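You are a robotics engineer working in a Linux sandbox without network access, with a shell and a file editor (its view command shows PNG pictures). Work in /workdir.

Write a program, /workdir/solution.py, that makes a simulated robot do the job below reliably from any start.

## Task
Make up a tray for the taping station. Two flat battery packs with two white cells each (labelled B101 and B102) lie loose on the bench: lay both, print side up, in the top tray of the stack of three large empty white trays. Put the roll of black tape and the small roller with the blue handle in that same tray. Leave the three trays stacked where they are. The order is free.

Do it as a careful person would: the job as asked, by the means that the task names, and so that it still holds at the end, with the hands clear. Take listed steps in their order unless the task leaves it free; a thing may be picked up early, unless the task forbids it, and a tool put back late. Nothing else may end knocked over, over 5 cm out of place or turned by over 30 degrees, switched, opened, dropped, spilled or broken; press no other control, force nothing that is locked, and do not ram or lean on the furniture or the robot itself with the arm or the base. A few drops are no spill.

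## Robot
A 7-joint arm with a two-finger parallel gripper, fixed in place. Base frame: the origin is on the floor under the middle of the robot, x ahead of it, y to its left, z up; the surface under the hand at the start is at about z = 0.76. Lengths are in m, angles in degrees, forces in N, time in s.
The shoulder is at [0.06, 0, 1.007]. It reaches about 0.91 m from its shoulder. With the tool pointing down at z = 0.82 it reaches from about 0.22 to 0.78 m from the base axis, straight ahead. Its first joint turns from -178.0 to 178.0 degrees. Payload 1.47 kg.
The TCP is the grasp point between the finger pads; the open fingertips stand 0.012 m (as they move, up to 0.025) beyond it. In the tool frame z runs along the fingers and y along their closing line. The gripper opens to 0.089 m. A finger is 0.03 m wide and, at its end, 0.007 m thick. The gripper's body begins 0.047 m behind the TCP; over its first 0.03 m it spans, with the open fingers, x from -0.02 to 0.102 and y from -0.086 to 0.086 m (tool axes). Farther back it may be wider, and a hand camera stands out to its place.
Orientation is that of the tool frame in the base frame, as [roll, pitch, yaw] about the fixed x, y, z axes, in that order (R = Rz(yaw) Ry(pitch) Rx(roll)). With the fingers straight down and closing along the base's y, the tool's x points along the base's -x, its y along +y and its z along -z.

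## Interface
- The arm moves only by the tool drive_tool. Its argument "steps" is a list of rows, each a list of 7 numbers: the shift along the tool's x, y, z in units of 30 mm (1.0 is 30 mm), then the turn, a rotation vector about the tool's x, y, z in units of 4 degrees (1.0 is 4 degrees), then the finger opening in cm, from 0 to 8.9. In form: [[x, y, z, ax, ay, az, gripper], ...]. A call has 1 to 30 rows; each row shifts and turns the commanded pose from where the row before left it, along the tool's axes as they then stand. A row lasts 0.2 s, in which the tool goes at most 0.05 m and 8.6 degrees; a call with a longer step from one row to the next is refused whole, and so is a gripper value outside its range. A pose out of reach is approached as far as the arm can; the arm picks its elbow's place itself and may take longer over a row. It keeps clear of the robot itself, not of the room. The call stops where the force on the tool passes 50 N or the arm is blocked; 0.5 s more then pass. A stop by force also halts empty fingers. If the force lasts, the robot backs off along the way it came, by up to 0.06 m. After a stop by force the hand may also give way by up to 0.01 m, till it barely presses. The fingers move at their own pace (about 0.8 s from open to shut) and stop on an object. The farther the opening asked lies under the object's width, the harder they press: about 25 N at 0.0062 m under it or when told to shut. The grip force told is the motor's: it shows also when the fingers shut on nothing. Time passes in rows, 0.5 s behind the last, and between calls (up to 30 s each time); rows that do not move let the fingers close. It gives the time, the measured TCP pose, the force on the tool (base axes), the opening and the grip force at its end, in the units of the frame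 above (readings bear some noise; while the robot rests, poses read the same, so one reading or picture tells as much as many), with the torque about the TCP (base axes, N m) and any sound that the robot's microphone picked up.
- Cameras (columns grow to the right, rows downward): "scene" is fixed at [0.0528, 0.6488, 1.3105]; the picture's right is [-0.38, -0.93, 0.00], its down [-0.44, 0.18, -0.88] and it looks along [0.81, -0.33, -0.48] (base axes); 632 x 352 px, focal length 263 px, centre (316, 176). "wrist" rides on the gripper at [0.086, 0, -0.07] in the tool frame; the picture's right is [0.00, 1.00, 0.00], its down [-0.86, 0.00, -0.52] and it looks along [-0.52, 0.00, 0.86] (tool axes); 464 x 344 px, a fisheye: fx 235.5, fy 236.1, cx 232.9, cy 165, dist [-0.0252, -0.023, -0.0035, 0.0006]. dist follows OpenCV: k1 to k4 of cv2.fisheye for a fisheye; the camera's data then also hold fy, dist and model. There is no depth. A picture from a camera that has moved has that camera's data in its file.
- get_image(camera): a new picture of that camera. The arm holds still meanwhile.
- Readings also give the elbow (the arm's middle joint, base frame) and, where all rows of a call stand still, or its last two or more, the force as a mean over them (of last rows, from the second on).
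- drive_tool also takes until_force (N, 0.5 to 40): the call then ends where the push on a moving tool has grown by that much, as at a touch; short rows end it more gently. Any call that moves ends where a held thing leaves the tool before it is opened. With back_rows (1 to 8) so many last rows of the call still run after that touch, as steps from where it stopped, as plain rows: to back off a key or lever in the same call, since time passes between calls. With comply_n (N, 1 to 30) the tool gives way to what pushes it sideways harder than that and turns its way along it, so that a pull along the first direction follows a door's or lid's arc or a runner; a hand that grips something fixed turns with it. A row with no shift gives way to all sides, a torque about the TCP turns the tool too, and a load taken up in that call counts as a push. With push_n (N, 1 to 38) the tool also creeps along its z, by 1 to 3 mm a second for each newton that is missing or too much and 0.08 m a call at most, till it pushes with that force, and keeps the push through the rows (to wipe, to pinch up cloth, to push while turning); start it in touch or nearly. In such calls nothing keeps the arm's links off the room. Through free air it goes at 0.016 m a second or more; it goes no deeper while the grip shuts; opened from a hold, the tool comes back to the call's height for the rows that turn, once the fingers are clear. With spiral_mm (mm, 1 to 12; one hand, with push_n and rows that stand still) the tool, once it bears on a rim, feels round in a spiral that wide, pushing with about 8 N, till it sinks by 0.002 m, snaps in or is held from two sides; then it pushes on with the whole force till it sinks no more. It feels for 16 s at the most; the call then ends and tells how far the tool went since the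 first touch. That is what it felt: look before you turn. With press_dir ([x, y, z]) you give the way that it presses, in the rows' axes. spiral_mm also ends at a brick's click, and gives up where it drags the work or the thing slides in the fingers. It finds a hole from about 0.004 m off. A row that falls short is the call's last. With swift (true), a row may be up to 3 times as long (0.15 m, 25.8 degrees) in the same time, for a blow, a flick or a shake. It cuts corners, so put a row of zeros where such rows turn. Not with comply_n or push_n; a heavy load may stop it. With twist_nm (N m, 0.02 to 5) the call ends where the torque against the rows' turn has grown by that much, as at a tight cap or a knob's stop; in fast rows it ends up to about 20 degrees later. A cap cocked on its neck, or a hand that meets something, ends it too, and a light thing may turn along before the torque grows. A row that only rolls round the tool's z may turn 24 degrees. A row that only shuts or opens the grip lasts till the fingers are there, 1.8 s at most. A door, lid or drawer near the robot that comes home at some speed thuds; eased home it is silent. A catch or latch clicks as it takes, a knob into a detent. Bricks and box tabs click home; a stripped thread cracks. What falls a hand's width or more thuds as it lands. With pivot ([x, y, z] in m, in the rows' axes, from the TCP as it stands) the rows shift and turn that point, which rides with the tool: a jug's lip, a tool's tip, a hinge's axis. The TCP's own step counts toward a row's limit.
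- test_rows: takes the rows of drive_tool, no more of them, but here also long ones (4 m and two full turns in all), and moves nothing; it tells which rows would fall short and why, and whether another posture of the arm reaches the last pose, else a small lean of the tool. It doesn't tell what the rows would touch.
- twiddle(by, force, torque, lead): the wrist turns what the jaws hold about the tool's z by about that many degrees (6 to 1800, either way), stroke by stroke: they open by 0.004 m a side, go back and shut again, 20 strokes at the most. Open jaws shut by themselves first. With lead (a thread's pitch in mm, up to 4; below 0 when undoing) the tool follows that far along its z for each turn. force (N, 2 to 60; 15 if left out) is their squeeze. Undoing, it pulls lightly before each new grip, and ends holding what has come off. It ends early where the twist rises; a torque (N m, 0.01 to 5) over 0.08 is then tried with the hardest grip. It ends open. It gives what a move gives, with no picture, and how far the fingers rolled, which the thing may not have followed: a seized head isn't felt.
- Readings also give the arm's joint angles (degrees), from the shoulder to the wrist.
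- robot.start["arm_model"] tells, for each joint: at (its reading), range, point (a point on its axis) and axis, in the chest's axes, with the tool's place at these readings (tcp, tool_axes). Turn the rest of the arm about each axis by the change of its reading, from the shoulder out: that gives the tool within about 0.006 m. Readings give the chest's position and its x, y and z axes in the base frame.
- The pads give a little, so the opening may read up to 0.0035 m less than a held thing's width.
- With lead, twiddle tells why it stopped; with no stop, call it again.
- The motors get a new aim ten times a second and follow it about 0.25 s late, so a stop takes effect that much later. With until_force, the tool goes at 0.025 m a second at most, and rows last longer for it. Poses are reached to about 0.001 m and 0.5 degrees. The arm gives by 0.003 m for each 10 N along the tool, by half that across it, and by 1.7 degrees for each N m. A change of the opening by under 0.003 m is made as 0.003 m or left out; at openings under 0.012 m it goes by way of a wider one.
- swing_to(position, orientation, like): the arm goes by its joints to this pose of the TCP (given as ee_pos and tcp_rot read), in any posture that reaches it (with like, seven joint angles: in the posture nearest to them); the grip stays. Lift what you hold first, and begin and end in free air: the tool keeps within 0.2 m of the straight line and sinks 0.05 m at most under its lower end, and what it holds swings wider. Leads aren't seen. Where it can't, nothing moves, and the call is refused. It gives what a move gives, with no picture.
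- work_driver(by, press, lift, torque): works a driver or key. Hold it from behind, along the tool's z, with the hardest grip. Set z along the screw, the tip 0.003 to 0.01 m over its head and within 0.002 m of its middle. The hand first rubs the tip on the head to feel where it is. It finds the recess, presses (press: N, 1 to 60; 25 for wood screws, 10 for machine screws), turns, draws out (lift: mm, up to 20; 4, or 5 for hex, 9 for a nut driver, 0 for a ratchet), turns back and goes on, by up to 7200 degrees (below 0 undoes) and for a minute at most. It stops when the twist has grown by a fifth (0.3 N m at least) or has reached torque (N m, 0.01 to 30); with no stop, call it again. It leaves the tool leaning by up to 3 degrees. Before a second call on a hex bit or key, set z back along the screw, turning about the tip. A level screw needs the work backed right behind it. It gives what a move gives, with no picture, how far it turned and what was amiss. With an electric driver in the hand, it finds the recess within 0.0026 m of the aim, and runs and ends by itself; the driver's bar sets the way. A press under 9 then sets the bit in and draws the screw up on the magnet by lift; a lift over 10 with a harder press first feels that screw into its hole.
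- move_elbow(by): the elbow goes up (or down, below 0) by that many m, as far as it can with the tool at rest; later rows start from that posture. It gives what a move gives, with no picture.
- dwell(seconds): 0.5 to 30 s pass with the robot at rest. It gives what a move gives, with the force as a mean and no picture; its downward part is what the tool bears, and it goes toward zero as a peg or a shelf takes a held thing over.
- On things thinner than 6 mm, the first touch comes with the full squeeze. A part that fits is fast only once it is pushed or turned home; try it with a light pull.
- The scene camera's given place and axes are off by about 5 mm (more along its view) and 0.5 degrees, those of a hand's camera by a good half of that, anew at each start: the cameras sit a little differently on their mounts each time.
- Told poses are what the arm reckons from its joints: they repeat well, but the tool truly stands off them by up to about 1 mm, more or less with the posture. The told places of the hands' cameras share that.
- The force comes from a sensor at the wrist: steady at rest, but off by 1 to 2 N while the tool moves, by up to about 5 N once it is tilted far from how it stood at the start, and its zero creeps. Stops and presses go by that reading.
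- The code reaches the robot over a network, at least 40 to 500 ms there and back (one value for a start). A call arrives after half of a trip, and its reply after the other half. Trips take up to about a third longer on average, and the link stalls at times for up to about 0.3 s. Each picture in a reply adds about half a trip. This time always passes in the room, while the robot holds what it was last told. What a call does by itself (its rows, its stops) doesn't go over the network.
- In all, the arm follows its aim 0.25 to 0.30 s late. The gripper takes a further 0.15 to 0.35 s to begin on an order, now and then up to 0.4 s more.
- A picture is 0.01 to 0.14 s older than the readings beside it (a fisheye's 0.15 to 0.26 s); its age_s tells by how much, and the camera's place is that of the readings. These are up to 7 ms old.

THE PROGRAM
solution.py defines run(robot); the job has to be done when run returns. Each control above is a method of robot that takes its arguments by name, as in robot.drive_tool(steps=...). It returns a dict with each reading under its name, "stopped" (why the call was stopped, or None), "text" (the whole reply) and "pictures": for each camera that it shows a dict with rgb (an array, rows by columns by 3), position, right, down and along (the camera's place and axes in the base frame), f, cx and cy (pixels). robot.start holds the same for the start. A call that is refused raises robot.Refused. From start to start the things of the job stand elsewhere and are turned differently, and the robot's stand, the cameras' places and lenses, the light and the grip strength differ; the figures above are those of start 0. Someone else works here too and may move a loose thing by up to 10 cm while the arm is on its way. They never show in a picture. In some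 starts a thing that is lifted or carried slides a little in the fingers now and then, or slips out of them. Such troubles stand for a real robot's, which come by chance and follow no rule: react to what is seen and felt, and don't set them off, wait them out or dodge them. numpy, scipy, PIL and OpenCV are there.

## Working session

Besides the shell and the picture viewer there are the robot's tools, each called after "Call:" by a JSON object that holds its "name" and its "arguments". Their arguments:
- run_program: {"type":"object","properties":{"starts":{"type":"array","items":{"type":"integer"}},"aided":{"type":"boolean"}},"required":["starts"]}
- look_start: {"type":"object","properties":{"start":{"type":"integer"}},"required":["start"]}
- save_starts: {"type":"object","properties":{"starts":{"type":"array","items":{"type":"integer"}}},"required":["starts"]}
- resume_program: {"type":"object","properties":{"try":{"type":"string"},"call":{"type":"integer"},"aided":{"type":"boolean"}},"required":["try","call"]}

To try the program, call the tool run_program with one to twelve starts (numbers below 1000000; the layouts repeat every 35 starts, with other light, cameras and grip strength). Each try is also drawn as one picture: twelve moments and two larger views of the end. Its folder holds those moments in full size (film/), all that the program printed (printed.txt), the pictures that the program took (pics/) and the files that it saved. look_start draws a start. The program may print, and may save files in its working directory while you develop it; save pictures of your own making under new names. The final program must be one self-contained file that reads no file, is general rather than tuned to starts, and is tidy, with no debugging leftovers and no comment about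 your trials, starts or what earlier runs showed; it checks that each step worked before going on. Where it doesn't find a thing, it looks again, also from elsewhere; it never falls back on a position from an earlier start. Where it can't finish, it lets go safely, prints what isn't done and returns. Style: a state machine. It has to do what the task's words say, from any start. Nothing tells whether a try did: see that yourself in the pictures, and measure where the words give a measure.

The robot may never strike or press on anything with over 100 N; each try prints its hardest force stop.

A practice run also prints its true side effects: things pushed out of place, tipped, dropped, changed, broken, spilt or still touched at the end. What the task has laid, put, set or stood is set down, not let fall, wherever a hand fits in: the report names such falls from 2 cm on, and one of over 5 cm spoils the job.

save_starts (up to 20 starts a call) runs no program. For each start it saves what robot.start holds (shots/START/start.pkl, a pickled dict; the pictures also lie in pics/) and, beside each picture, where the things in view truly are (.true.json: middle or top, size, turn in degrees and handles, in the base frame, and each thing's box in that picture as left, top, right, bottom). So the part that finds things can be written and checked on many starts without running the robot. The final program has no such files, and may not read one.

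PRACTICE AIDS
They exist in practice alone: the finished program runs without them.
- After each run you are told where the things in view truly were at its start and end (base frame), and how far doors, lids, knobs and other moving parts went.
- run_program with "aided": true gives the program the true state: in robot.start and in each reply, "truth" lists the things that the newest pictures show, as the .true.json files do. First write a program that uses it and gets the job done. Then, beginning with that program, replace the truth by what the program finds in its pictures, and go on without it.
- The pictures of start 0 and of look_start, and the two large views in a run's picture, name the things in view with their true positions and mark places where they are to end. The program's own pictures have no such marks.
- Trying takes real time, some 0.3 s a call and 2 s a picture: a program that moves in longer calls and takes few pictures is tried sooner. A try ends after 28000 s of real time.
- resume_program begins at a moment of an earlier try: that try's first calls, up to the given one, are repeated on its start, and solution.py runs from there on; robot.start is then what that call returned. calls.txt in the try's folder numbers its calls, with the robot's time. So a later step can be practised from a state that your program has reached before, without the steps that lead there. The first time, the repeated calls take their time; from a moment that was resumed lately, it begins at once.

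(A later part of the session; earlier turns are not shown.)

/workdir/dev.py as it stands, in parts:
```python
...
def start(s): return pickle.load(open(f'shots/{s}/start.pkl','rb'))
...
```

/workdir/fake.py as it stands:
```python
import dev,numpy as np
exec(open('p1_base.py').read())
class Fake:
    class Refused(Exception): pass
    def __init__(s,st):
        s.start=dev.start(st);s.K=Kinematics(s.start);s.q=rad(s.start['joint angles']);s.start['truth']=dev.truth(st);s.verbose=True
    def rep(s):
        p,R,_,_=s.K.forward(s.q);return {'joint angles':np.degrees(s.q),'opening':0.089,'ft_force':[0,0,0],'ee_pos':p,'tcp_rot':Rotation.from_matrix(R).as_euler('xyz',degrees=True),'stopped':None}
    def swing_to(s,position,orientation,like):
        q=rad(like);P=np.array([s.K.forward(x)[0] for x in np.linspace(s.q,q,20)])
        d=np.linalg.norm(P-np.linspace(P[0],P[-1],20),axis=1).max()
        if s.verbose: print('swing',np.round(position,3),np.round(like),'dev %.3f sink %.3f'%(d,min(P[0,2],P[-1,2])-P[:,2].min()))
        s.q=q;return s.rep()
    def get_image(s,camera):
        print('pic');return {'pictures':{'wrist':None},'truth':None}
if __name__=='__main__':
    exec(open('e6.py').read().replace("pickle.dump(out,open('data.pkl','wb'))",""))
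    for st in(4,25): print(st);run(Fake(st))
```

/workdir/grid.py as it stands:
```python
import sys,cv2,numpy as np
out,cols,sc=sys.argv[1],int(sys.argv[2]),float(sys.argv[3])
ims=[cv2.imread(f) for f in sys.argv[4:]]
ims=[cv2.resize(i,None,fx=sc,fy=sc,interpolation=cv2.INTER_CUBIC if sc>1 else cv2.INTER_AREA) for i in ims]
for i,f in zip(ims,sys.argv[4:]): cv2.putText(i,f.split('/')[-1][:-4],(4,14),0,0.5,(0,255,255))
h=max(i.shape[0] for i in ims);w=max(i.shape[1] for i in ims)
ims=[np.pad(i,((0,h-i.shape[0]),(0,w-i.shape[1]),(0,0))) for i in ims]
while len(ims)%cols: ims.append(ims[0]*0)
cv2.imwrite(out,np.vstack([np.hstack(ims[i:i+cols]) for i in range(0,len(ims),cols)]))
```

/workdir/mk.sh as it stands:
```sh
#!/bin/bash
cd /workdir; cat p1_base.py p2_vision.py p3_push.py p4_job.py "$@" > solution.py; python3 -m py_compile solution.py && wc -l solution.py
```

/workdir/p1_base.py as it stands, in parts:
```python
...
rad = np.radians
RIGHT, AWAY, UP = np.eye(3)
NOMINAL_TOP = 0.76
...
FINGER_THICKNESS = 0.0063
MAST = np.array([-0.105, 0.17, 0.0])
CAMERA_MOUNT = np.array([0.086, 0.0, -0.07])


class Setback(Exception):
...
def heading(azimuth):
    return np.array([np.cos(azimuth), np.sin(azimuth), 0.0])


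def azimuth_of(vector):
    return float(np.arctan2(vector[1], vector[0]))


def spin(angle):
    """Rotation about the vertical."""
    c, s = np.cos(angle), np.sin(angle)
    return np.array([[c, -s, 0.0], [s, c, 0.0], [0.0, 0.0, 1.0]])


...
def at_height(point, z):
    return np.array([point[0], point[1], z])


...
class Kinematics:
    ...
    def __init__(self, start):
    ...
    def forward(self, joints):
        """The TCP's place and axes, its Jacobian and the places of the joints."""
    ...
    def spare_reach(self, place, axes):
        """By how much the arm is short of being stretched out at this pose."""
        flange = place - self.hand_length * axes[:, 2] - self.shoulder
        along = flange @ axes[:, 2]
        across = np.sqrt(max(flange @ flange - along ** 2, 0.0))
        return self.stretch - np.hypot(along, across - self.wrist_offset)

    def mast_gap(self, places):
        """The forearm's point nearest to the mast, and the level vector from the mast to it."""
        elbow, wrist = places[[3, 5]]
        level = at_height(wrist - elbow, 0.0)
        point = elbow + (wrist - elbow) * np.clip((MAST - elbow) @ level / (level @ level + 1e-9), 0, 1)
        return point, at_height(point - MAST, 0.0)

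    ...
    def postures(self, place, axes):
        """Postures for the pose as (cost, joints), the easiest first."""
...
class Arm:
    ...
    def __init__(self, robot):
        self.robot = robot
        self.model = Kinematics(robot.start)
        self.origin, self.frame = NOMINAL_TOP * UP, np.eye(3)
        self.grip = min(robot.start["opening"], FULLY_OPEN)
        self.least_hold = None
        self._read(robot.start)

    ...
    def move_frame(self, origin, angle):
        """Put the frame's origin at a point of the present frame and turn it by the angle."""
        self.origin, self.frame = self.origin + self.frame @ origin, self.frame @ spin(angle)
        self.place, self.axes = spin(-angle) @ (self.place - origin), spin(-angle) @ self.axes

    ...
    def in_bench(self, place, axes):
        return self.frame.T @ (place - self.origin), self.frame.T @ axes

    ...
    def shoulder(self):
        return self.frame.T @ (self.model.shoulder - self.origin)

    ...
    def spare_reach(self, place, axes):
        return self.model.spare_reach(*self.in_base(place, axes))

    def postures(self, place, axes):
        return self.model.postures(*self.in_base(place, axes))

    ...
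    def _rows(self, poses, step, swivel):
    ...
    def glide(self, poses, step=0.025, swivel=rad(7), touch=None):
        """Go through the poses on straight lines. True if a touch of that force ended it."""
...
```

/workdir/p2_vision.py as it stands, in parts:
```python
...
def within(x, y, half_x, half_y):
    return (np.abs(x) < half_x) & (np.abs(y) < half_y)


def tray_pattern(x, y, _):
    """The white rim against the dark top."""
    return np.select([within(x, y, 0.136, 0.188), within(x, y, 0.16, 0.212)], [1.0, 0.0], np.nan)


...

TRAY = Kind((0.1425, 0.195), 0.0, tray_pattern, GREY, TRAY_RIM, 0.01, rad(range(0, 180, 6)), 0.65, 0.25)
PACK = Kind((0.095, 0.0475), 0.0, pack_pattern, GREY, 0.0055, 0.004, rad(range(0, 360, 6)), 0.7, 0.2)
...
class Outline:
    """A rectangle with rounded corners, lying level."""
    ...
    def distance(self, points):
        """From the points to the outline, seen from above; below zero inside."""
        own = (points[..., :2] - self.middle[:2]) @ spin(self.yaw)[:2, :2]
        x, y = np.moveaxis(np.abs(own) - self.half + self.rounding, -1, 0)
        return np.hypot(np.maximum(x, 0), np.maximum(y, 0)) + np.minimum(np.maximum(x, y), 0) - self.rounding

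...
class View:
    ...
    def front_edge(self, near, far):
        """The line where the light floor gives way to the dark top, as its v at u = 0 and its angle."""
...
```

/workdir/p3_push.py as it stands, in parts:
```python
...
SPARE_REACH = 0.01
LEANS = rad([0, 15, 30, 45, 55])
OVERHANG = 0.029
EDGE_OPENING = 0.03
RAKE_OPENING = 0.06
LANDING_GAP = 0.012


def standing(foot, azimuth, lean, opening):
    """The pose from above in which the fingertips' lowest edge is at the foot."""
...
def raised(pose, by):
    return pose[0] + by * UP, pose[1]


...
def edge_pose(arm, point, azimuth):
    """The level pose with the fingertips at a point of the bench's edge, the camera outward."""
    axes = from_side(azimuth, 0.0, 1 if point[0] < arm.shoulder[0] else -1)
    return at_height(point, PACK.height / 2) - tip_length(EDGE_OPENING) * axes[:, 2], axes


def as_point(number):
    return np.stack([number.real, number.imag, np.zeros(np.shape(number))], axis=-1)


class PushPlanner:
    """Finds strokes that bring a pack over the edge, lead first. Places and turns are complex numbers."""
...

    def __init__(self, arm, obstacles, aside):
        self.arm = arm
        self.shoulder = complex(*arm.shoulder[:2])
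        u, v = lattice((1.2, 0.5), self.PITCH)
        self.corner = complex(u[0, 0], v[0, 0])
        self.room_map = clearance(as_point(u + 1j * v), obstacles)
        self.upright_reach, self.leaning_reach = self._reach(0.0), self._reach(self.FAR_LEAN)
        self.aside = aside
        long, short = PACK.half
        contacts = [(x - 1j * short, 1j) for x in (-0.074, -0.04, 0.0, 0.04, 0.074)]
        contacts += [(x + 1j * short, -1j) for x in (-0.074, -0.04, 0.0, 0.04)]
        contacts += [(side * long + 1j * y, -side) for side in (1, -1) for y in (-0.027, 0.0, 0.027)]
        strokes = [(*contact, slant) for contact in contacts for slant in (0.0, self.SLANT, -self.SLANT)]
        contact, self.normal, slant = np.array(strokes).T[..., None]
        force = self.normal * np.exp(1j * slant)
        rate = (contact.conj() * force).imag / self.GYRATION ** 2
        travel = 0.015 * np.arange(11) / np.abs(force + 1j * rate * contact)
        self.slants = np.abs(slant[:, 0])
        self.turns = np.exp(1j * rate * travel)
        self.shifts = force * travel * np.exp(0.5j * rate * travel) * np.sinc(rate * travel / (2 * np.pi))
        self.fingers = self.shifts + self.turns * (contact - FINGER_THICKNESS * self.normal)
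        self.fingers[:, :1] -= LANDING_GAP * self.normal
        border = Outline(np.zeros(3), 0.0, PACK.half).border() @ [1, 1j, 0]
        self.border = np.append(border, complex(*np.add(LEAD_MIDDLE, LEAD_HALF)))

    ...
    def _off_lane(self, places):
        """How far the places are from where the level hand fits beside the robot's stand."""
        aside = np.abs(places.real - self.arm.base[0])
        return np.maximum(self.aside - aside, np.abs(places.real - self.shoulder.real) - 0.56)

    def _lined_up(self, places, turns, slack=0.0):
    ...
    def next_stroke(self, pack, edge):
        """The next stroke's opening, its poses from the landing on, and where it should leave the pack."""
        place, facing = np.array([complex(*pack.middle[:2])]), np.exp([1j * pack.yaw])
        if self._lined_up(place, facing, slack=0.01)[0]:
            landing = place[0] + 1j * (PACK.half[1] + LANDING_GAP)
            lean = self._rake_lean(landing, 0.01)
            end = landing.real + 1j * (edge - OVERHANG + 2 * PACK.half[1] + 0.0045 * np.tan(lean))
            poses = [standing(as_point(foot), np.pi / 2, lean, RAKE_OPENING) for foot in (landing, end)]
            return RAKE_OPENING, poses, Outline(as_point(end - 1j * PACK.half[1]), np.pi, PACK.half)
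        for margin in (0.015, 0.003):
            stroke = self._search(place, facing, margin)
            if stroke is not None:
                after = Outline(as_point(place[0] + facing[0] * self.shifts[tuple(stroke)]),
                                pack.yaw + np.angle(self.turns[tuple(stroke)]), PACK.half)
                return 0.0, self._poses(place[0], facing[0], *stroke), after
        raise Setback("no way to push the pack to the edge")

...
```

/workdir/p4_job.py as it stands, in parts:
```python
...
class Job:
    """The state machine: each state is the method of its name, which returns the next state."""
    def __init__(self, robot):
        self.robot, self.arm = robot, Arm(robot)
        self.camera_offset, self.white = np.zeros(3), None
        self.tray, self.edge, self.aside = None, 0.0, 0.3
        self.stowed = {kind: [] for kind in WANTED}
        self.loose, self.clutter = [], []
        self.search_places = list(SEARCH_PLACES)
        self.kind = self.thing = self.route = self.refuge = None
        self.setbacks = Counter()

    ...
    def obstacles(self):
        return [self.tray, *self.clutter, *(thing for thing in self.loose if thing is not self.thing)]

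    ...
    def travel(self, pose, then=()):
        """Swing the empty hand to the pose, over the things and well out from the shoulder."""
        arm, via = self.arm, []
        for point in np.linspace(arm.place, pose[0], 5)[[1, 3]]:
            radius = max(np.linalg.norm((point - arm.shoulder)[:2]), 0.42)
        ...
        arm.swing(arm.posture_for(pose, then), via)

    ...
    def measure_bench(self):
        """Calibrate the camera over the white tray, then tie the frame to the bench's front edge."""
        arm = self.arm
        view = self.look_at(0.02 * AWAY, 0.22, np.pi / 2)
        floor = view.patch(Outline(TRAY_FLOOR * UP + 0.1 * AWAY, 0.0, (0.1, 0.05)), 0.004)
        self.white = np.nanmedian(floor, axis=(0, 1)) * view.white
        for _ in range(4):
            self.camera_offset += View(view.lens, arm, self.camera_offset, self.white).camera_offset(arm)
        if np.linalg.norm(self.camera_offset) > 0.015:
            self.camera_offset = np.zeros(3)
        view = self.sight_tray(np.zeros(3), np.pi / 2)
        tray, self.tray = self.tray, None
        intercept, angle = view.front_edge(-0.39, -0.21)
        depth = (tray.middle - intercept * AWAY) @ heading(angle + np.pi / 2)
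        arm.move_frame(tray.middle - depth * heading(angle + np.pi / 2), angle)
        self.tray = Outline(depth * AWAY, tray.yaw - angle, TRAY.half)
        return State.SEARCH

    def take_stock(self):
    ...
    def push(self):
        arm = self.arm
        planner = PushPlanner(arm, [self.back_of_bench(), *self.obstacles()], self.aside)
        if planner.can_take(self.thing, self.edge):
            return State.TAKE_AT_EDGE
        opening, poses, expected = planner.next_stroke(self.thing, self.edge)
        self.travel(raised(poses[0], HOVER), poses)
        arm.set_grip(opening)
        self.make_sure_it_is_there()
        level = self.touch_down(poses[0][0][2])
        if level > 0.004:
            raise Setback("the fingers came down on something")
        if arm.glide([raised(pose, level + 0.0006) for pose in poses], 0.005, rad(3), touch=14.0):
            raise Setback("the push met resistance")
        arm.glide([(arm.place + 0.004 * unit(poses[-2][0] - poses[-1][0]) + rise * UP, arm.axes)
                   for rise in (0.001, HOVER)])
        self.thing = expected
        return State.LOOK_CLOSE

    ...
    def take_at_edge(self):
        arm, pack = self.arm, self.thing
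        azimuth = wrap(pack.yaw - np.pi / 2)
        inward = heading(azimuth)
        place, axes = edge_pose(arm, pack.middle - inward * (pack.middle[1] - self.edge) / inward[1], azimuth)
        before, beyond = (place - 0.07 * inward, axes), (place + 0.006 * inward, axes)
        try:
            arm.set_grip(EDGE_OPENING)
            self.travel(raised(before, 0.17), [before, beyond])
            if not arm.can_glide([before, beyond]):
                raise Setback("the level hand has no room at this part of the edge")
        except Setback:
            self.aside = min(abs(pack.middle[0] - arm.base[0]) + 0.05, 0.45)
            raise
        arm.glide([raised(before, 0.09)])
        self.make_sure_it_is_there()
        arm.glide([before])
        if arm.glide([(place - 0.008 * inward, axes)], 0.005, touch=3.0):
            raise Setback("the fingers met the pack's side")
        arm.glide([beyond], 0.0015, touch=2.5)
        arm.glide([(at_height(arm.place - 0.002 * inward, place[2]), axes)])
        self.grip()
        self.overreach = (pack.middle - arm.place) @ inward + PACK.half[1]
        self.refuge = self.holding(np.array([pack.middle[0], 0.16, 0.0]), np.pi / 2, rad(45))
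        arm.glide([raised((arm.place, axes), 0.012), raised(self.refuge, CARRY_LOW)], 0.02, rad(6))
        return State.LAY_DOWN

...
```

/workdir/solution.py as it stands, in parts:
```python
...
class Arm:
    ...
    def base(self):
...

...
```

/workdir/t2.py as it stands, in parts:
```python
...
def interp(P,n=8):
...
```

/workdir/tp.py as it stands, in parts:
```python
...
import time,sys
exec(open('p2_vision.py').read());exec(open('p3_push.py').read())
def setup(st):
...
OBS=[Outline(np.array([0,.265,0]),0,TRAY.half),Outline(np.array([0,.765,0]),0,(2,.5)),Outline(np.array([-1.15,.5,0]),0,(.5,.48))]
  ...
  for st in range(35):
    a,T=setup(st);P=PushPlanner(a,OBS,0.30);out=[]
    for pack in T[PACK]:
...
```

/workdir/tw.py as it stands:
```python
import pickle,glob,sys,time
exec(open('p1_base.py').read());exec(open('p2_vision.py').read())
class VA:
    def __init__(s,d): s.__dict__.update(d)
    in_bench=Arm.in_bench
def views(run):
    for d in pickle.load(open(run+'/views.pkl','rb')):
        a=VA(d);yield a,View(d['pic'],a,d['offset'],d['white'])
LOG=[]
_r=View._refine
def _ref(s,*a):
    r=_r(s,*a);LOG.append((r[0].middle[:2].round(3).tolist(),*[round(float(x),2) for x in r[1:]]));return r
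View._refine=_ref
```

```bash
cd /workdir && cp p1_base.py p1.bak && cp p2_vision.py p2.bak && cp p3_push.py p3.bak && cp p4_job.py p4.bak && python3 - <<'E'
import re
def sub(f,a,b,n=1):
    s=open(f).read();assert s.count(a)>=1,(f,a);open(f,'w').write(s.replace(a,b) if n==0 else s.replace(a,b,n))
# lanes
sub('p1_base.py','MAST = np.array([-0.105, 0.17, 0.0])\n','MAST = np.array([-0.105, 0.17, 0.0])\nSTAND_MIDDLE = np.array([0.01, 0.04, NOMINAL_TOP])\nSTAND_HALF = (0.15, 0.17)\n')
sub('p3_push.py','OVERHANG = 0.029','OVERHANG = 0.032')
sub('p3_push.py','LANDING_GAP = 0.012\n','LANDING_GAP = 0.012\nLANE_PITCH = 0.02\nLANES = LANE_PITCH * np.arange(-35, 36)\n')
sub('p3_push.py','def as_point(number):','''def open_lanes(arm):
    """For each lane to the edge, whether the level hand gets to its end beside the robot's stand."""
    middle, axes = arm.in_bench(STAND_MIDDLE, np.eye(3))
    stand = Outline(middle, azimuth_of(axes[:, 0]), STAND_HALF)

    def is_open(u):
        before, there = (edge_pose(arm, np.array([u, v, 0.0]), np.pi / 2) for v in (-0.07, 0.0))
        return (stand.distance(np.linspace(before[0], before[0] - 0.3 * AWAY, 7)).min() > 0.08
                and arm.spare_reach(*there) > 2 * SPARE_REACH and len(arm.postures(*before)) > 0)

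    return np.array([abs(u) > TRAY.half[0] + PACK.half[0] + 0.05 and is_open(u) for u in LANES])


def as_point(number):''')
sub('p3_push.py','def __init__(self, arm, obstacles, aside):','def __init__(self, arm, obstacles, lanes):')
sub('p3_push.py','        self.aside = aside\n','''        self.lane_gaps = LANE_PITCH * np.where(lanes, 1 - ndimage.distance_transform_edt(lanes),
                                               ndimage.distance_transform_edt(~lanes))
''')
sub('p3_push.py','''        """How far the places are from where the level hand fits beside the robot's stand."""
        aside = np.abs(places.real - self.arm.base[0])
        return np.maximum(self.aside - aside, np.abs(places.real - self.shoulder.real) - 0.56)
''','''        """How far the places are from an open lane; below zero among the open lanes."""
        return np.interp(places.real, LANES, self.lane_gaps)
''')
sub('p3_push.py','0.0045 * np.tan(lean)','0.002 * np.tan(lean)')
sub('p4_job.py','self.tray, self.edge, self.aside = None, 0.0, 0.3','self.tray, self.edge, self.lanes = None, 0.0, None')
sub('p4_job.py','self.kind = self.thing = self.route = self.refuge = None','self.kind = self.thing = self.route = self.refuge = self.overreach = None')
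sub('p4_job.py','*self.obstacles()], self.aside)','*self.obstacles()], self.lanes)')
sub('p4_job.py','self.aside = min(abs(pack.middle[0] - arm.base[0]) + 0.05, 0.45)','self.lanes &= np.abs(LANES - pack.middle[0]) > 0.035')
sub('p4_job.py','''        self.tray = Outline(depth * AWAY, tray.yaw - angle, TRAY.half)
''','''        self.tray = Outline(depth * AWAY, tray.yaw - angle, TRAY.half)
        self.lanes = open_lanes(arm)
''')
sub('tp.py','P=PushPlanner(a,OBS,0.30)','L=open_lanes(a);P=PushPlanner(a,OBS,L)')
# rim-only tray
sub('p2_vision.py','''    return np.select([within(x, y, 0.136, 0.188), within(x, y, 0.16, 0.212)], [1.0, 0.0], np.nan)''',
'''    return np.select([within(x, y, 0.112, 0.164), within(x, y, 0.136, 0.188), within(x, y, 0.16, 0.212)],
                     [np.nan, 1.0, 0.0], np.nan)''')
sub('p2_vision.py','rad(range(0, 180, 6)), 0.65, 0.25)','rad(range(0, 180, 6)), 0.68, 0.25)')
E
cat > te.py <<'E'
from tw import *
for run in sorted(glob.glob('runs/01[45]*')):
    for a,v in views(run):
        if a.thing is None or a.thing[0][1]>0.2 or not 0.2<v.place[2]<0.26: continue
        T=[t for t in a.truth if t['name']=='large tray']
        if T: tr=T[0]
        p,R=a.in_bench(np.array(tr['centre']),spin(rad(tr['yaw'])));n=R[:,1]*np.sign(R[1,1]);e=p-0.265*n;u=a.thing[0][0]
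        tv=e[1]-(u-e[0])*n[0]/n[1]
        t0=time.time()
        try: i,an=v.front_edge(-0.03,0.03);print(run[5:],a.n,a.thing[0][:2].round(3),'cam v %.3f'%v.place[1],'edge %.1f true %.1f ang %.1f'%(1000*(i+np.tan(an)*u),1000*tv,np.degrees(an)),round(time.time()-t0,2))
        except Setback as e: print(run,a.n,a.thing[0][:2].round(3),e)
E
python3 te.py; python3 tp.py
```

```text
014_start0 29 [0.447 0.177] cam v 0.178 edge -0.1 true -2.5 ang 0.2 0.01
runs/014_start0 32 [0.448 0.178] the bench's edge is not in sight
014_start0 40 [0.413 0.09 ] cam v 0.090 edge -0.6 true -2.4 ang -0.0 0.02
014_start0 50 [0.446 0.09 ] cam v 0.091 edge -1.2 true -2.5 ang 0.2 0.02
014_start0 53 [0.452 0.09 ] cam v 0.071 edge -0.8 true -2.5 ang 0.1 0.02
014_start0 61 [0.357 0.08 ] cam v 0.080 edge -0.9 true -2.3 ang 0.1 0.02
014_start0 71 [0.287 0.117] cam v 0.117 edge -0.5 true -2.2 ang 0.1 0.02
014_start0 82 [0.304 0.067] cam v 0.067 edge -1.1 true -2.3 ang 0.1 0.02
runs/014_start0 92 [0.307 0.019] the bench's edge is not in sight
014_start0 124 [-0.288  0.194] cam v 0.195 edge 0.7 true -0.4 ang -0.0 0.01
014_start0 155 [-0.437  0.146] cam v 0.147 edge 0.3 true -0.2 ang 0.1 0.02
014_start0 166 [-0.521  0.115] cam v 0.116 edge 0.1 true -0.1 ang 0.0 0.02
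014_start0 177 [-0.483  0.154] cam v 0.154 edge 0.7 true -0.1 ang 0.0 0.02
runs/014_start0 180 [-0.497  0.17 ] the bench's edge is not in sight
014_start0 187 [-0.441  0.148] cam v 0.147 edge 0.3 true -0.2 ang -0.0 0.02
014_start0 197 [-0.442  0.154] cam v 0.154 edge 0.5 true -0.2 ang 0.1 0.02
runs/014_start0 208 [-0.442  0.019] the bench's edge is not in sight
runs/015_start14 12 [0.355 0.185] the bench's edge is not in sight
015_start14 14 [0.354 0.184] cam v 0.184 edge 2.5 true -0.5 ang 0.1 0.02
015_start14 27 [0.306 0.118] cam v 0.118 edge 1.5 true -0.6 ang -0.0 0.02
015_start14 45 [0.514 0.078] cam v 0.077 edge 1.2 true -0.3 ang -0.1 0.02
015_start14 48 [0.516 0.076] cam v 0.054 edge 1.3 true -0.3 ang 0.1 0.02
015_start14 56 [0.399 0.115] cam v 0.115 edge 1.5 true -0.4 ang -0.0 0.02
runs/015_start14 59 [0.403 0.106] the bench's edge is not in sight
015_start14 67 [0.324 0.1  ] cam v 0.100 edge 0.6 true -0.5 ang 0.0 0.02
015_start14 77 [0.348 0.126] cam v 0.125 edge 1.4 true -0.5 ang 0.0 0.02
runs/015_start14 80 [0.347 0.13 ] the bench's edge is not in sight
015_start14 88 [0.279 0.052] cam v 0.052 edge 0.1 true -0.6 ang -0.0 0.02
015_start14 98 [0.298 0.019] cam v 0.018 edge -0.1 true -0.6 ang -0.1 0.02
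runs/015_start14 131 [-0.295  0.18 ] the bench's edge is not in sight
015_start14 148 [-0.46   0.107] cam v 0.106 edge -1.2 true -1.6 ang -0.1 0.02
015_start14 158 [-0.432  0.123] cam v 0.122 edge -1.1 true -1.6 ang -0.0 0.02
runs/015_start14 161 [-0.433  0.125] the bench's edge is not in sight
015_start14 169 [-0.471  0.055] cam v 0.053 edge -2.1 true -1.6 ang -0.2 0.02
015_start14 179 [-0.466  0.019] cam v 0.017 edge -2.2 true -1.6 ang 0.1 0.02
015_start19 32 [0.466 0.097] cam v 0.096 edge -2.9 true -5.7 ang -0.2 0.02
015_start19 35 [0.465 0.095] cam v 0.058 edge -3.4 true -5.7 ang -0.0 0.02
015_start19 43 [0.387 0.137] cam v 0.135 edge -1.5 true -5.4 ang -0.3 0.01
runs/015_start19 53 [0.385 0.021] the bench's edge is not in sight
015_start19 75 [0.39  0.115] cam v 0.114 edge -1.6 true -5.5 ang -0.2 0.02
runs/015_start19 85 [0.389 0.021] the bench's edge is not in sight
015_start19 135 [-0.307  0.079] cam v 0.077 edge -1.1 true -1.7 ang 0.0 0.02
015_start19 146 [-0.401  0.072] cam v 0.071 edge -0.8 true -1.3 ang 0.0 0.02
015_start19 157 [-0.452  0.11 ] cam v 0.109 edge -0.3 true -1.1 ang 0.1 0.02
015_start19 168 [-0.376  0.115] cam v 0.114 edge -0.5 true -1.4 ang 0.1 0.02
015_start19 179 [-0.419  0.075] cam v 0.075 edge -0.6 true -1.3 ang 0.0 0.02
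015_start19 190 [-0.529  0.096] cam v 0.095 edge -0.7 true -0.8 ang 0.0 0.02
015_start19 205 [-0.531  0.07 ] cam v 0.070 edge 0.2 true -0.8 ang -0.2 0.02
015_start19 215 [-0.532  0.019] cam v 0.018 edge -1.2 true -0.8 ang 0.1 0.01
015_start19 238 [-0.316  0.115] cam v 0.114 edge -0.6 true -1.7 ang 0.0 0.02
015_start19 249 [-0.465  0.121] cam v 0.120 edge -0.5 true -1.1 ang 0.0 0.02
015_start19 259 [-0.466  0.019] cam v 0.018 edge -1.0 true -1.1 ang 0.1 0.01
015_start25 29 [0.584 0.133] cam v 0.129 edge 3.1 true 3.1 ang 0.1 0.01
015_start25 39 [0.544 0.11 ] cam v 0.107 edge 3.1 true 2.9 ang 0.1 0.02
015_start25 50 [0.595 0.162] cam v 0.158 edge 3.7 true 3.2 ang 0.2 0.01
015_start25 60 [0.624 0.157] cam v 0.154 edge 3.8 true 3.4 ang 0.2 0.01
runs/015_start25 71 [0.625 0.019] the bench's edge is not in sight
015_start25 106 [-0.24   0.195] cam v 0.196 edge 1.2 true -2.5 ang 0.1 0.01
015_start25 123 [-0.439  0.147] cam v 0.150 edge -1.2 true -3.9 ang -0.0 0.01
015_start25 126 [-0.439  0.148] cam v 0.165 edge -5.3 true -3.9 ang -1.1 0.02
015_start25 134 [-0.372  0.106] cam v 0.109 edge -1.3 true -3.4 ang -0.1 0.02
015_start25 145 [-0.301  0.127] cam v 0.128 edge -1.0 true -2.9 ang -0.1 0.02
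015_start25 155 [-0.346  0.106] cam v 0.109 edge -1.7 true -3.2 ang -0.3 0.02
015_start25 166 [-0.328  0.16 ] cam v 0.163 edge 0.1 true -3.1 ang -0.0 0.01
runs/015_start25 177 [-0.333  0.019] the bench's edge is not in sight
0 | uu u-0.45 v0.15 lean0 [ 94  46  -5 130 -89  86  86] 0.1s | LLLL u0.39 v0.07 lean0 [-100   56   13  105   84   81  -70] 0.1s
1 | LLu u-0.50 v0.13 lean15 [ 85  79 -11  93  85 -79 -97] 0.1s | L u0.38 v0.13 lean30 [-89  57  14 103  94  76 -71] 0.1s
2 | u u-0.43 v0.11 lean0 [ 93  78 -12 100  91 -79 -93] 0.1s | Luu u0.33 v0.08 lean0 [-93  77  12 105 -91 -79  89] 0.1s
3 | Lu u-0.42 v0.16 lean15 [ 94  77 -12 104  91 -79 -90] 0.1s | LL u0.32 v0.12 lean0 [-94  76  12 107 -90 -79  87] 0.1s
4 | uuu u-0.46 v0.07 lean0 [ 95  47  -6 127 -89  86  84] 0.1s | LLu u0.38 v0.15 lean15 [-100   56   12  106   84   81  -71] 0.1s
5 | u u-0.49 v0.07 lean0 [ 97  53  -8 112 -87  84  74] 0.1s | uL u0.44 v0.06 lean0 [-100   56   12  106   84   81  -70] 0.1s
6 | LLu u-0.38 v0.16 lean0 [ 94  75 -12 114  89 -79 -81] 0.1s | uL u0.42 v0.06 lean0 [-94  55  13 108  90  79 -73] 0.1s
7 | u u-0.52 v0.05 lean0 [ 93  51 -12 116 -92  80  77] 0.1s | L u0.45 v0.07 lean30 [-95  64  15  90  85  77 -63] 0.1s
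8 |  u-0.45 v0.16 lean15 [ 94  76 -12 108  90 -79 -86] 0.0s |  u0.46 v0.11 lean30 [-95  65  16  87  84  77 -61] 0.0s
9 | Lu u-0.51 v0.09 lean0 [  86   60   38  121 -124  116   69] 0.1s | LLLuL u0.32 v0.06 lean0 [-45  81  11  88 -90 -79 101] 0.1s
10 | u u-0.48 v0.16 lean15 [ 93  78 -12 101  91 -79 -92] 0.1s | LL u0.44 v0.09 lean30 [-95  63  15  91  85  77 -63] 0.1s
11 |  u-0.46 v0.11 lean0 [ 94  44  -5 137 -90  87  91] 0.0s | LLLL u0.36 v0.05 lean0 [-100   58   13  100   83   81  -67] 0.1s
12 | uLu u-0.40 v0.05 lean0 [ 94  46  -6 129 -89  86  85] 0.1s | Luu u0.37 v0.16 lean0 [-99  50  10 120  86  83 -79] 0.1s
13 | uuuu u-0.36 v0.16 lean0 [ 94  44  -5 136 -90  87  90] 0.1s | uLuL u0.49 v0.06 lean0 [-100   62   14   94   81   80  -64] 0.1s
14 | uL u-0.47 v0.05 lean0 [  86   53   28  126 -124  106   74] 0.1s | LLL u0.31 v0.05 lean0 [-37  80  10  89 -82 -79  99] 0.1s
15 | uuu u-0.48 v0.13 lean0 [ 94  75 -12 114  89 -79 -81] 0.1s | LL u0.43 v0.07 lean30 [-95  68  16  80  83  77 -57] 0.1s
16 | u u-0.40 v0.08 lean0 [ 94  44  -5 137 -90  87  91] 0.1s | uLuu u0.32 v0.06 lean0 [-99  50  10 120  86  83 -79] 0.1s
17 | uu u-0.38 v0.05 lean0 [ 94  75 -12 113  89 -79 -82] 0.1s | LLuL u0.44 v0.06 lean0 [-94  57  13 104  89  78 -71] 0.1s
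18 | mFAIL u-0.40 v0.15 lean0 None 0.6s | L u0.43 v0.16 lean30 [-53  62  14  94  83  79 -64] 0.1s
19 | uuuu u-0.46 v0.08 lean0 [ 94  75 -12 118  89 -79 -78] 0.1s | L u0.46 v0.07 lean45 [-95  72  17  73  81  76 -53] 0.1s
20 | uu u-0.46 v0.16 lean0 [ 94  75 -12 117  89 -79 -78] 0.1s | LLL u0.45 v0.09 lean45 [-95  71  17  75  81  76 -55] 0.1s
21 | Luuu u-0.46 v0.08 lean0 [ 94  75 -12 118  89 -79 -77] 0.1s | LuL u0.35 v0.06 lean15 [-95  58  14 102  88  78 -69] 0.1s
22 | LuL u-0.38 v0.06 lean0 [ 86  76 -13 110  82 -79 -83] 0.1s | LLLL u0.37 v0.06 lean0 [-85  80  10  89 -85 -79 100] 0.1s
23 | uuu u-0.46 v0.09 lean0 [ 86  77 -12 103  83 -79 -89] 0.1s | LL u0.34 v0.06 lean15 [-84  83  10  81 -86 -79 105] 0.1s
24 | uuu u-0.44 v0.05 lean0 [ 94  76 -12 110  90 -79 -84] 0.1s | LLL u0.40 v0.05 lean15 [-95  58  14 101  88  78 -69] 0.1s
25 | Luu u-0.34 v0.06 lean0 [ 93  56  17 107 -81 107  75] 0.1s | uu u0.43 v0.10 lean0 [-121   46    7  130   63   87  -84] 0.1s
26 | uL u-0.47 v0.06 lean0 [ 94  77 -12 105  91 -79 -89] 0.1s | u u0.37 v0.13 lean15 [-94  55  13 108  90  79 -72] 0.1s
27 | u u-0.51 v0.08 lean0 [ 93  51 -11 118 -93  81  79] 0.1s | LLLu u0.39 v0.05 lean0 [-94  57  13 105  89  79 -71] 0.1s
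28 | uuuu u-0.41 v0.05 lean0 [ 94  77 -12 106  90 -79 -88] 0.1s | uLuL u0.40 v0.05 lean0 [-93  53  12 113  91  80 -76] 0.1s
29 | u u-0.50 v0.16 lean0 [167  62 -27 102 -64  75  63] 0.1s | uuu u0.32 v0.16 lean0 [-66  45   8 134  74  85 -88] 0.1s
30 | uuu u-0.36 v0.08 lean0 [ 94  75 -12 119  88 -79 -77] 0.0s | uuuL u0.32 v0.06 lean0 [-94  76  12 106 -90 -79  88] 0.1s
31 | Luu u-0.42 v0.16 lean15 [ 87  76 -13 114  81 -79 -79] 0.1s | LL u0.43 v0.08 lean30 [-90  62  16  93  91  74 -65] 0.1s
32 | uL u-0.45 v0.06 lean0 [ 94  76 -12 108  90 -79 -86] 0.1s | LLu u0.32 v0.12 lean15 [-93  51  11 118  93  81 -79] 0.1s
33 | uLuu u-0.46 v0.11 lean0 [167  66 -35 101 -63  67  62] 0.1s | uuuu u0.43 v0.16 lean0 [-58  48   9 126  82  84 -82] 0.1s
34 | Luu u-0.40 v0.16 lean15 [ 87  76 -14 117  81 -79 -76] 0.1s | L u0.37 v0.14 lean30 [-88  56  14 106  96  76 -73] 0.1s
```

```bash
cd /workdir && cat e7.py; cut -c1-220 runs/018_start33/printed.txt | head -30; ls runs/018_start33 runs/017_start4; python3 - <<'E'
from tp import *
a,T=setup(18);print(a.model.hand_length,a.model.wrist_offset,a.model.stretch,np.degrees([a.model.low,a.model.high]).round())
print(a.in_bench(MAST,np.eye(3))[0],a.shoulder)
for K in T: print([(t.middle.round(3),round(np.degrees(t.yaw))) for t in T[K]])
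E
```

```text
def run(robot):
    a=Arm(robot)
    for az in(0,0.9,-0.9):
        p=at_height(a.shoulder,0.27)+0.42*heading(az)
        a.swing(a.posture_for((p,from_above(az,-0.7))))
        robot.get_image(camera='wrist')
runs/017_start4:
calls.txt
film
film.png
pics
printed.txt
solution.py

runs/018_start33:
calls.txt
film
film.png
pics
printed.txt
solution.py
0.2467907720453386 0.07601266232191645 0.6488614949932323 [[-175. -116. -175.   -3. -175.  -95. -175.]
 [ 175.  118.  175.  181.  175.  178.  175.]]
[-0.33941125 -0.35442554 -0.76      ] [-0.10245977 -0.35803178  0.2469    ]
[(array([-0.395,  0.15 ,  0.   ]), 90), (array([0.492, 0.09 , 0.   ]), -137)]
[(array([-0.251,  0.09 ,  0.   ]), -133)]
[(array([0.435, 0.24 , 0.   ]), -169)]
```

Call:
{"name": "look_start", "arguments": {"start": 18}}

```text
time_s: 0.0
ee_pos: [0.3912, 0.018, 1.057]
tcp_rot: [180.0, 0.0, 180.0]
ft_force: [0.0, 0.0, 0.0]
torque: [0.0, 0.0, 0.0]
opening: 0.0888
gripper_force: 0.1
joint angles: [72.4, -49.5, -45.6, 126.7, -33.0, 92.3, -142.6]
elbow: [0.0363, -0.2009, 1.225]
chest position: [-0.0, -0.0001, 1.0069]
chest axes: [[1.0, 0.0, 0.0], [0.0, 1.0, 0.0], [0.0, 0.0, 1.0]]
pictures: runs/019_start18/pics/000_scene.png, runs/019_start18/pics/000_wrist.png
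```

```bash
cd /workdir && python3 grid.py v/m.png 3 1 runs/018_start33/pics/*wrist.png runs/019_start18/pics/000_scene.png 2>&1 | tail -1; ls runs/018_start33/pics runs/018_start33/film
```

```text
runs/018_start33/film:
00_0s.png
01_0s.png
02_7s.png
03_7s.png
04_7s.png
05_7s.png
06_12s.png
07_12s.png
08_12s.png
09_12s.png
10_12s.png
11_12s.png

runs/018_start33/pics:
000_scene.json
000_scene.png
000_wrist.json
000_wrist.png
003_wrist.json
003_wrist.png
006_wrist.json
006_wrist.png
011_wrist.json
011_wrist.png
```

View /workdir/runs/018_start33/film.png

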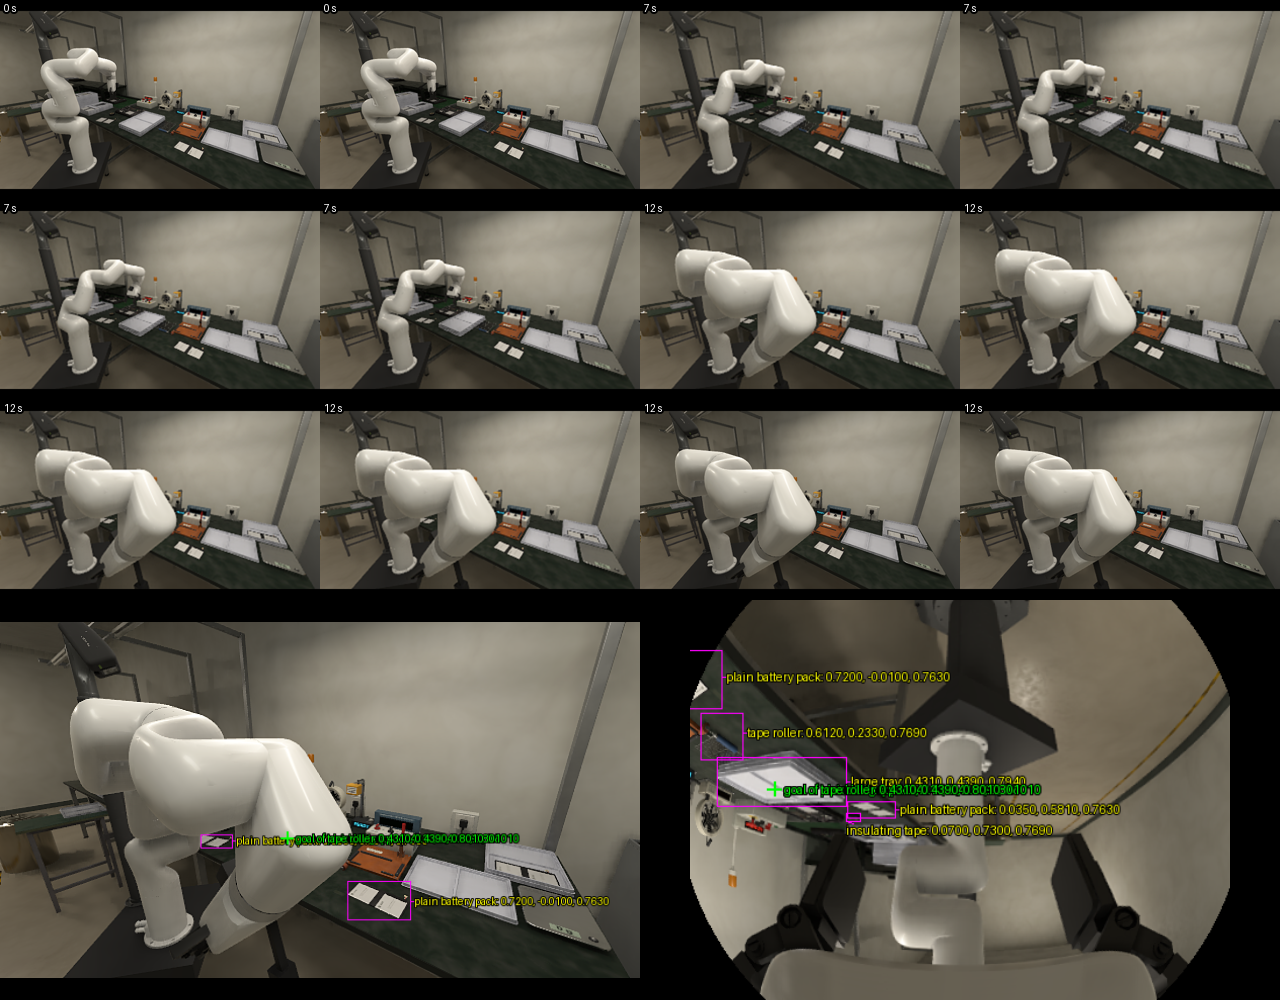

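```bash
cd /workdir && cat > e8.py <<'E'
def run(robot):
    j=Job(robot);a=j.arm
    t=[t for t in robot.start['truth'] if t['name']=='large tray'][0]
    yaw=rad(t['yaw']);n=heading(yaw+np.pi/2)
    a.move_frame(at_height(np.array(t['centre'])-0.265*n,0),yaw)
    print('mast',a.in_bench(MAST,np.eye(3))[0].round(3))
    for u in(-0.58,-0.54,-0.50,-0.46,-0.42,-0.38):
        there=edge_pose(a,np.array([u,0.0,0]),np.pi/2);before=(there[0]-0.05*AWAY,there[1])
        top=raised(before,0.17);Q=a.postures(*top)
        print(u,[(round(c,1),np.degrees(q).round().astype(int).tolist()) for c,q in Q])
        try:
            if u==-0.58: j.travel(top,[before,there])
            else: a.glide([top])
            K=a.model
            print('  at',np.degrees(a.joints).round(),'gap %.3f'%np.linalg.norm(K.mast_gap(K.forward(a.joints)[3])[1]))
            rows,_=a._rows([before,there],0.03,1);txt=robot.test_rows(steps=rows)['text'];print('  ',txt[:160])
            if 'fall short' not in txt:
                a.glide([before]);print('  low',np.degrees(a.joints).round(),'gap %.3f'%np.linalg.norm(K.mast_gap(K.forward(a.joints)[3])[1]));a.glide([top])
        except Setback as e: print('  ',e)
E
./mk.sh e8.py
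```

```text
1283 solution.py
```

Call:
{"name": "run_program", "arguments": {"starts": [18,29], "aided": true}}

```text
start 18: the program ran to its end; ended at 33 s after 20 calls; force stops 0; side effects: none; picture: runs/020_start18/film.png
truly, at the start (base frame, m): plain battery pack middle [0.212, 0.566, 0.763], turned 45.0 degrees; large tray middle [0.573, 0.368, 0.794], turned -45.0 degrees; plain battery pack middle [0.797, -0.104, 0.763], turned 178.0 degrees; insulating tape middle [0.272, 0.422, 0.769], turned -178.0 degrees; tape roller middle [0.863, 0.043, 0.769], turned 146.0 degrees
truly, at the end (base frame, m): plain battery pack middle [0.212, 0.566, 0.763], turned 45.0 degrees; large tray middle [0.573, 0.368, 0.794], turned -45.0 degrees; plain battery pack middle [0.797, -0.104, 0.763], turned 178.0 degrees; insulating tape middle [0.272, 0.422, 0.769], turned -178.0 degrees; tape roller middle [0.863, 0.043, 0.769], turned 146.0 degrees; laid tape strip middle [0.221, 0.63, 0.766], turned 45.0 degrees; lead of pack b one zero two middle [0.22, 0.663, 0.762], turned to -0.9 degrees (shut 0.0, open 90.0); laid tape strip middle [-0.03, 0.8, 0.808], turned -41.0 degrees; lead of pack b one zero seven middle [0.002, 0.803, 0.804], turned to -0.4 degrees (shut 0.0, open 90.0); plain battery pack middle [-0.095, 0.805, 0.805], turned -41.0 degrees
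truly, parts that move: lead of pack b one zero two turns from 0 (shut) to 90 (open) degrees: -0.9 at the start, -0.9 to -0.9 on the way, -0.9 at the end; lead of pack b one zero seven turns from 0 (shut) to 90 (open) degrees: -0.4 at the start, -0.4 to -0.4 on the way, -0.4 at the end
mast [-0.339 -0.354 -0.76 ]
-0.58 [(4.2, [71, 60, 70, 122, -132, 129, 42])]
  at [  73.   56.   68.  122. -128.  127.   44.] gap 0.128
   every row is in reach
  low [  84.   76.   51.  110. -137.  128.   56.] gap 0.145
-0.54 []
  at [  67.   53.   71.  130. -126.  127.   48.] gap 0.112
   every row is in reach
  low [  80.   74.   51.  118. -135.  130.   60.] gap 0.132
-0.5 []
  at [  60.   51.   74.  138. -124.  128.   51.] gap 0.093
   every row is in reach
  low [  77.   72.   50.  126. -134.  132.   64.] gap 0.114
-0.46 []
  at [  61.   33.   70.  144. -111.  115.   60.] gap 0.066
   every row is in reach
  low [  82.   62.   44.  132. -122.  125.   75.] gap 0.097
-0.42 []
   the hand did not get there (it fell short)
-0.38 []
   the hand did not get there (it fell short)

start 29: the program ran to its end; ended at 47 s after 27 calls; force stops 0; side effects: none; picture: runs/020_start29/film.png
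truly, at the start (base frame, m): plain battery pack middle [0.049, 0.627, 0.763], turned 143.0 degrees; large tray middle [0.431, 0.368, 0.794], turned -45.0 degrees; plain battery pack middle [0.54, 0.092, 0.763], turned 51.0 degrees; insulating tape middle [0.128, 0.397, 0.769], turned -65.0 degrees; tape roller middle [0.739, 0.045, 0.769], turned 147.0 degrees; laid tape strip middle [0.542, 0.157, 0.766], turned 51.0 degrees; roller wheel middle [0.684, 0.08, 0.772], turned to -0.0 degrees (shut 0.0, open 360.0); lead of pack b one zero one middle [0.538, 0.189, 0.762], turned to -0.9 degrees (shut 0.0, open 90.0); tape strip middle [0.619, 0.207, 0.761], turned -43.0 degrees; tape strip middle [0.632, 0.22, 0.761], turned -43.0 degrees; tape strip middle [0.568, 0.255, 0.761], turned -43.0 degrees; tape strip middle [0.644, 0.233, 0.761], turned -43.0 degrees; tape strip middle [0.581, 0.268, 0.761], turned -43.0 degrees; tape strip middle [0.657, 0.246, 0.761], turned -43.0 degrees; tape strip middle [0.593, 0.281, 0.761], turned -43.0 degrees; tape strip middle [0.669, 0.259, 0.761], turned -43.0 degrees
truly, at the end (base frame, m): plain battery pack middle [0.049, 0.627, 0.763], turned 143.0 degrees; large tray middle [0.431, 0.368, 0.794], turned -45.0 degrees; plain battery pack middle [0.54, 0.092, 0.763], turned 51.0 degrees; insulating tape middle [0.128, 0.397, 0.769], turned -65.0 degrees; tape roller middle [0.739, 0.045, 0.769], turned 147.0 degrees; lead of pack b one zero two middle [-0.048, 0.621, 0.762], turned to -0.9 degrees (shut 0.0, open 90.0); laid tape strip middle [-0.016, 0.626, 0.766], turned 143.0 degrees; lead of pack b one zero seven middle [-0.14, 0.803, 0.804], turned to -0.4 degrees (shut 0.0, open 90.0); laid tape strip middle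 [-0.172, 0.8, 0.808], turned -41.0 degrees
truly, parts that move: roller wheel turns from 0 (shut) to 360 (open) degrees: -0 at the start, -0 to -0 on the way, -0 at the end; lead of pack b one zero one turns from 0 (shut) to 90 (open) degrees: -0.9 at the start, -0.9 to -0.9 on the way, -0.9 at the end; lead of pack b one zero seven turns from 0 (shut) to 90 (open) degrees: -0.4 at the start, -0.4 to -0.4 on the way, -0.4 at the end; left margin of the part-used tape sheet turns from 0 (shut) to 90 (open) degrees: -0 at the start, -0 to -0 on the way, -0 at the end; lead of pack b one zero two turns from 0 (shut) to 90 (open) degrees: -0.9 at the start, -0.9 to -0.9 on the way, -0.9 at the end
mast [-0.239 -0.254 -0.76 ]
-0.58 [(5.2, [94, 77, 73, 98, -146, 139, 28])]
  at [  94.   76.   72.   97. -144.  139.   29.] gap 0.122
   every row is in reach
  low [ 102.   92.   61.   84. -149.  133.   41.] gap 0.114
-0.54 []
  at [  89.   73.   74.  108. -140.  142.   34.] gap 0.117
   every row is in reach
  low [  96.   90.   62.   95. -146.  138.   45.] gap 0.119
-0.5 [(4.0, [166, 69, -38, 80, 124, -73, -136])]
  at [  84.   72.   76.  117. -137.  146.   38.] gap 0.107
   every row is in reach
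  low [  92.   89.   61.  105. -144.  142.   50.] gap 0.115
-0.46 [(3.9, [167, 61, -32, 96, 117, -74, -125])]
  at [  79.   72.   79.  126. -134.  150.   42.] gap 0.091
   every row is in reach
  low [  87.   88.   62.  114. -143.  146.   53.] gap 0.103
-0.42 []
  at [  74.   73.   81.  134. -132.  154.   45.] gap 0.071
   every row is in reach
  low [  83.   89.   61.  122. -141.  150.   58.] gap 0.085
-0.38 []
  at [  70.   75.   83.  142. -130.  158.   48.] gap 0.047
   every row is in reach
  low [  79.   89.   61.  129. -139.  154.   62.] gap 0.064
```

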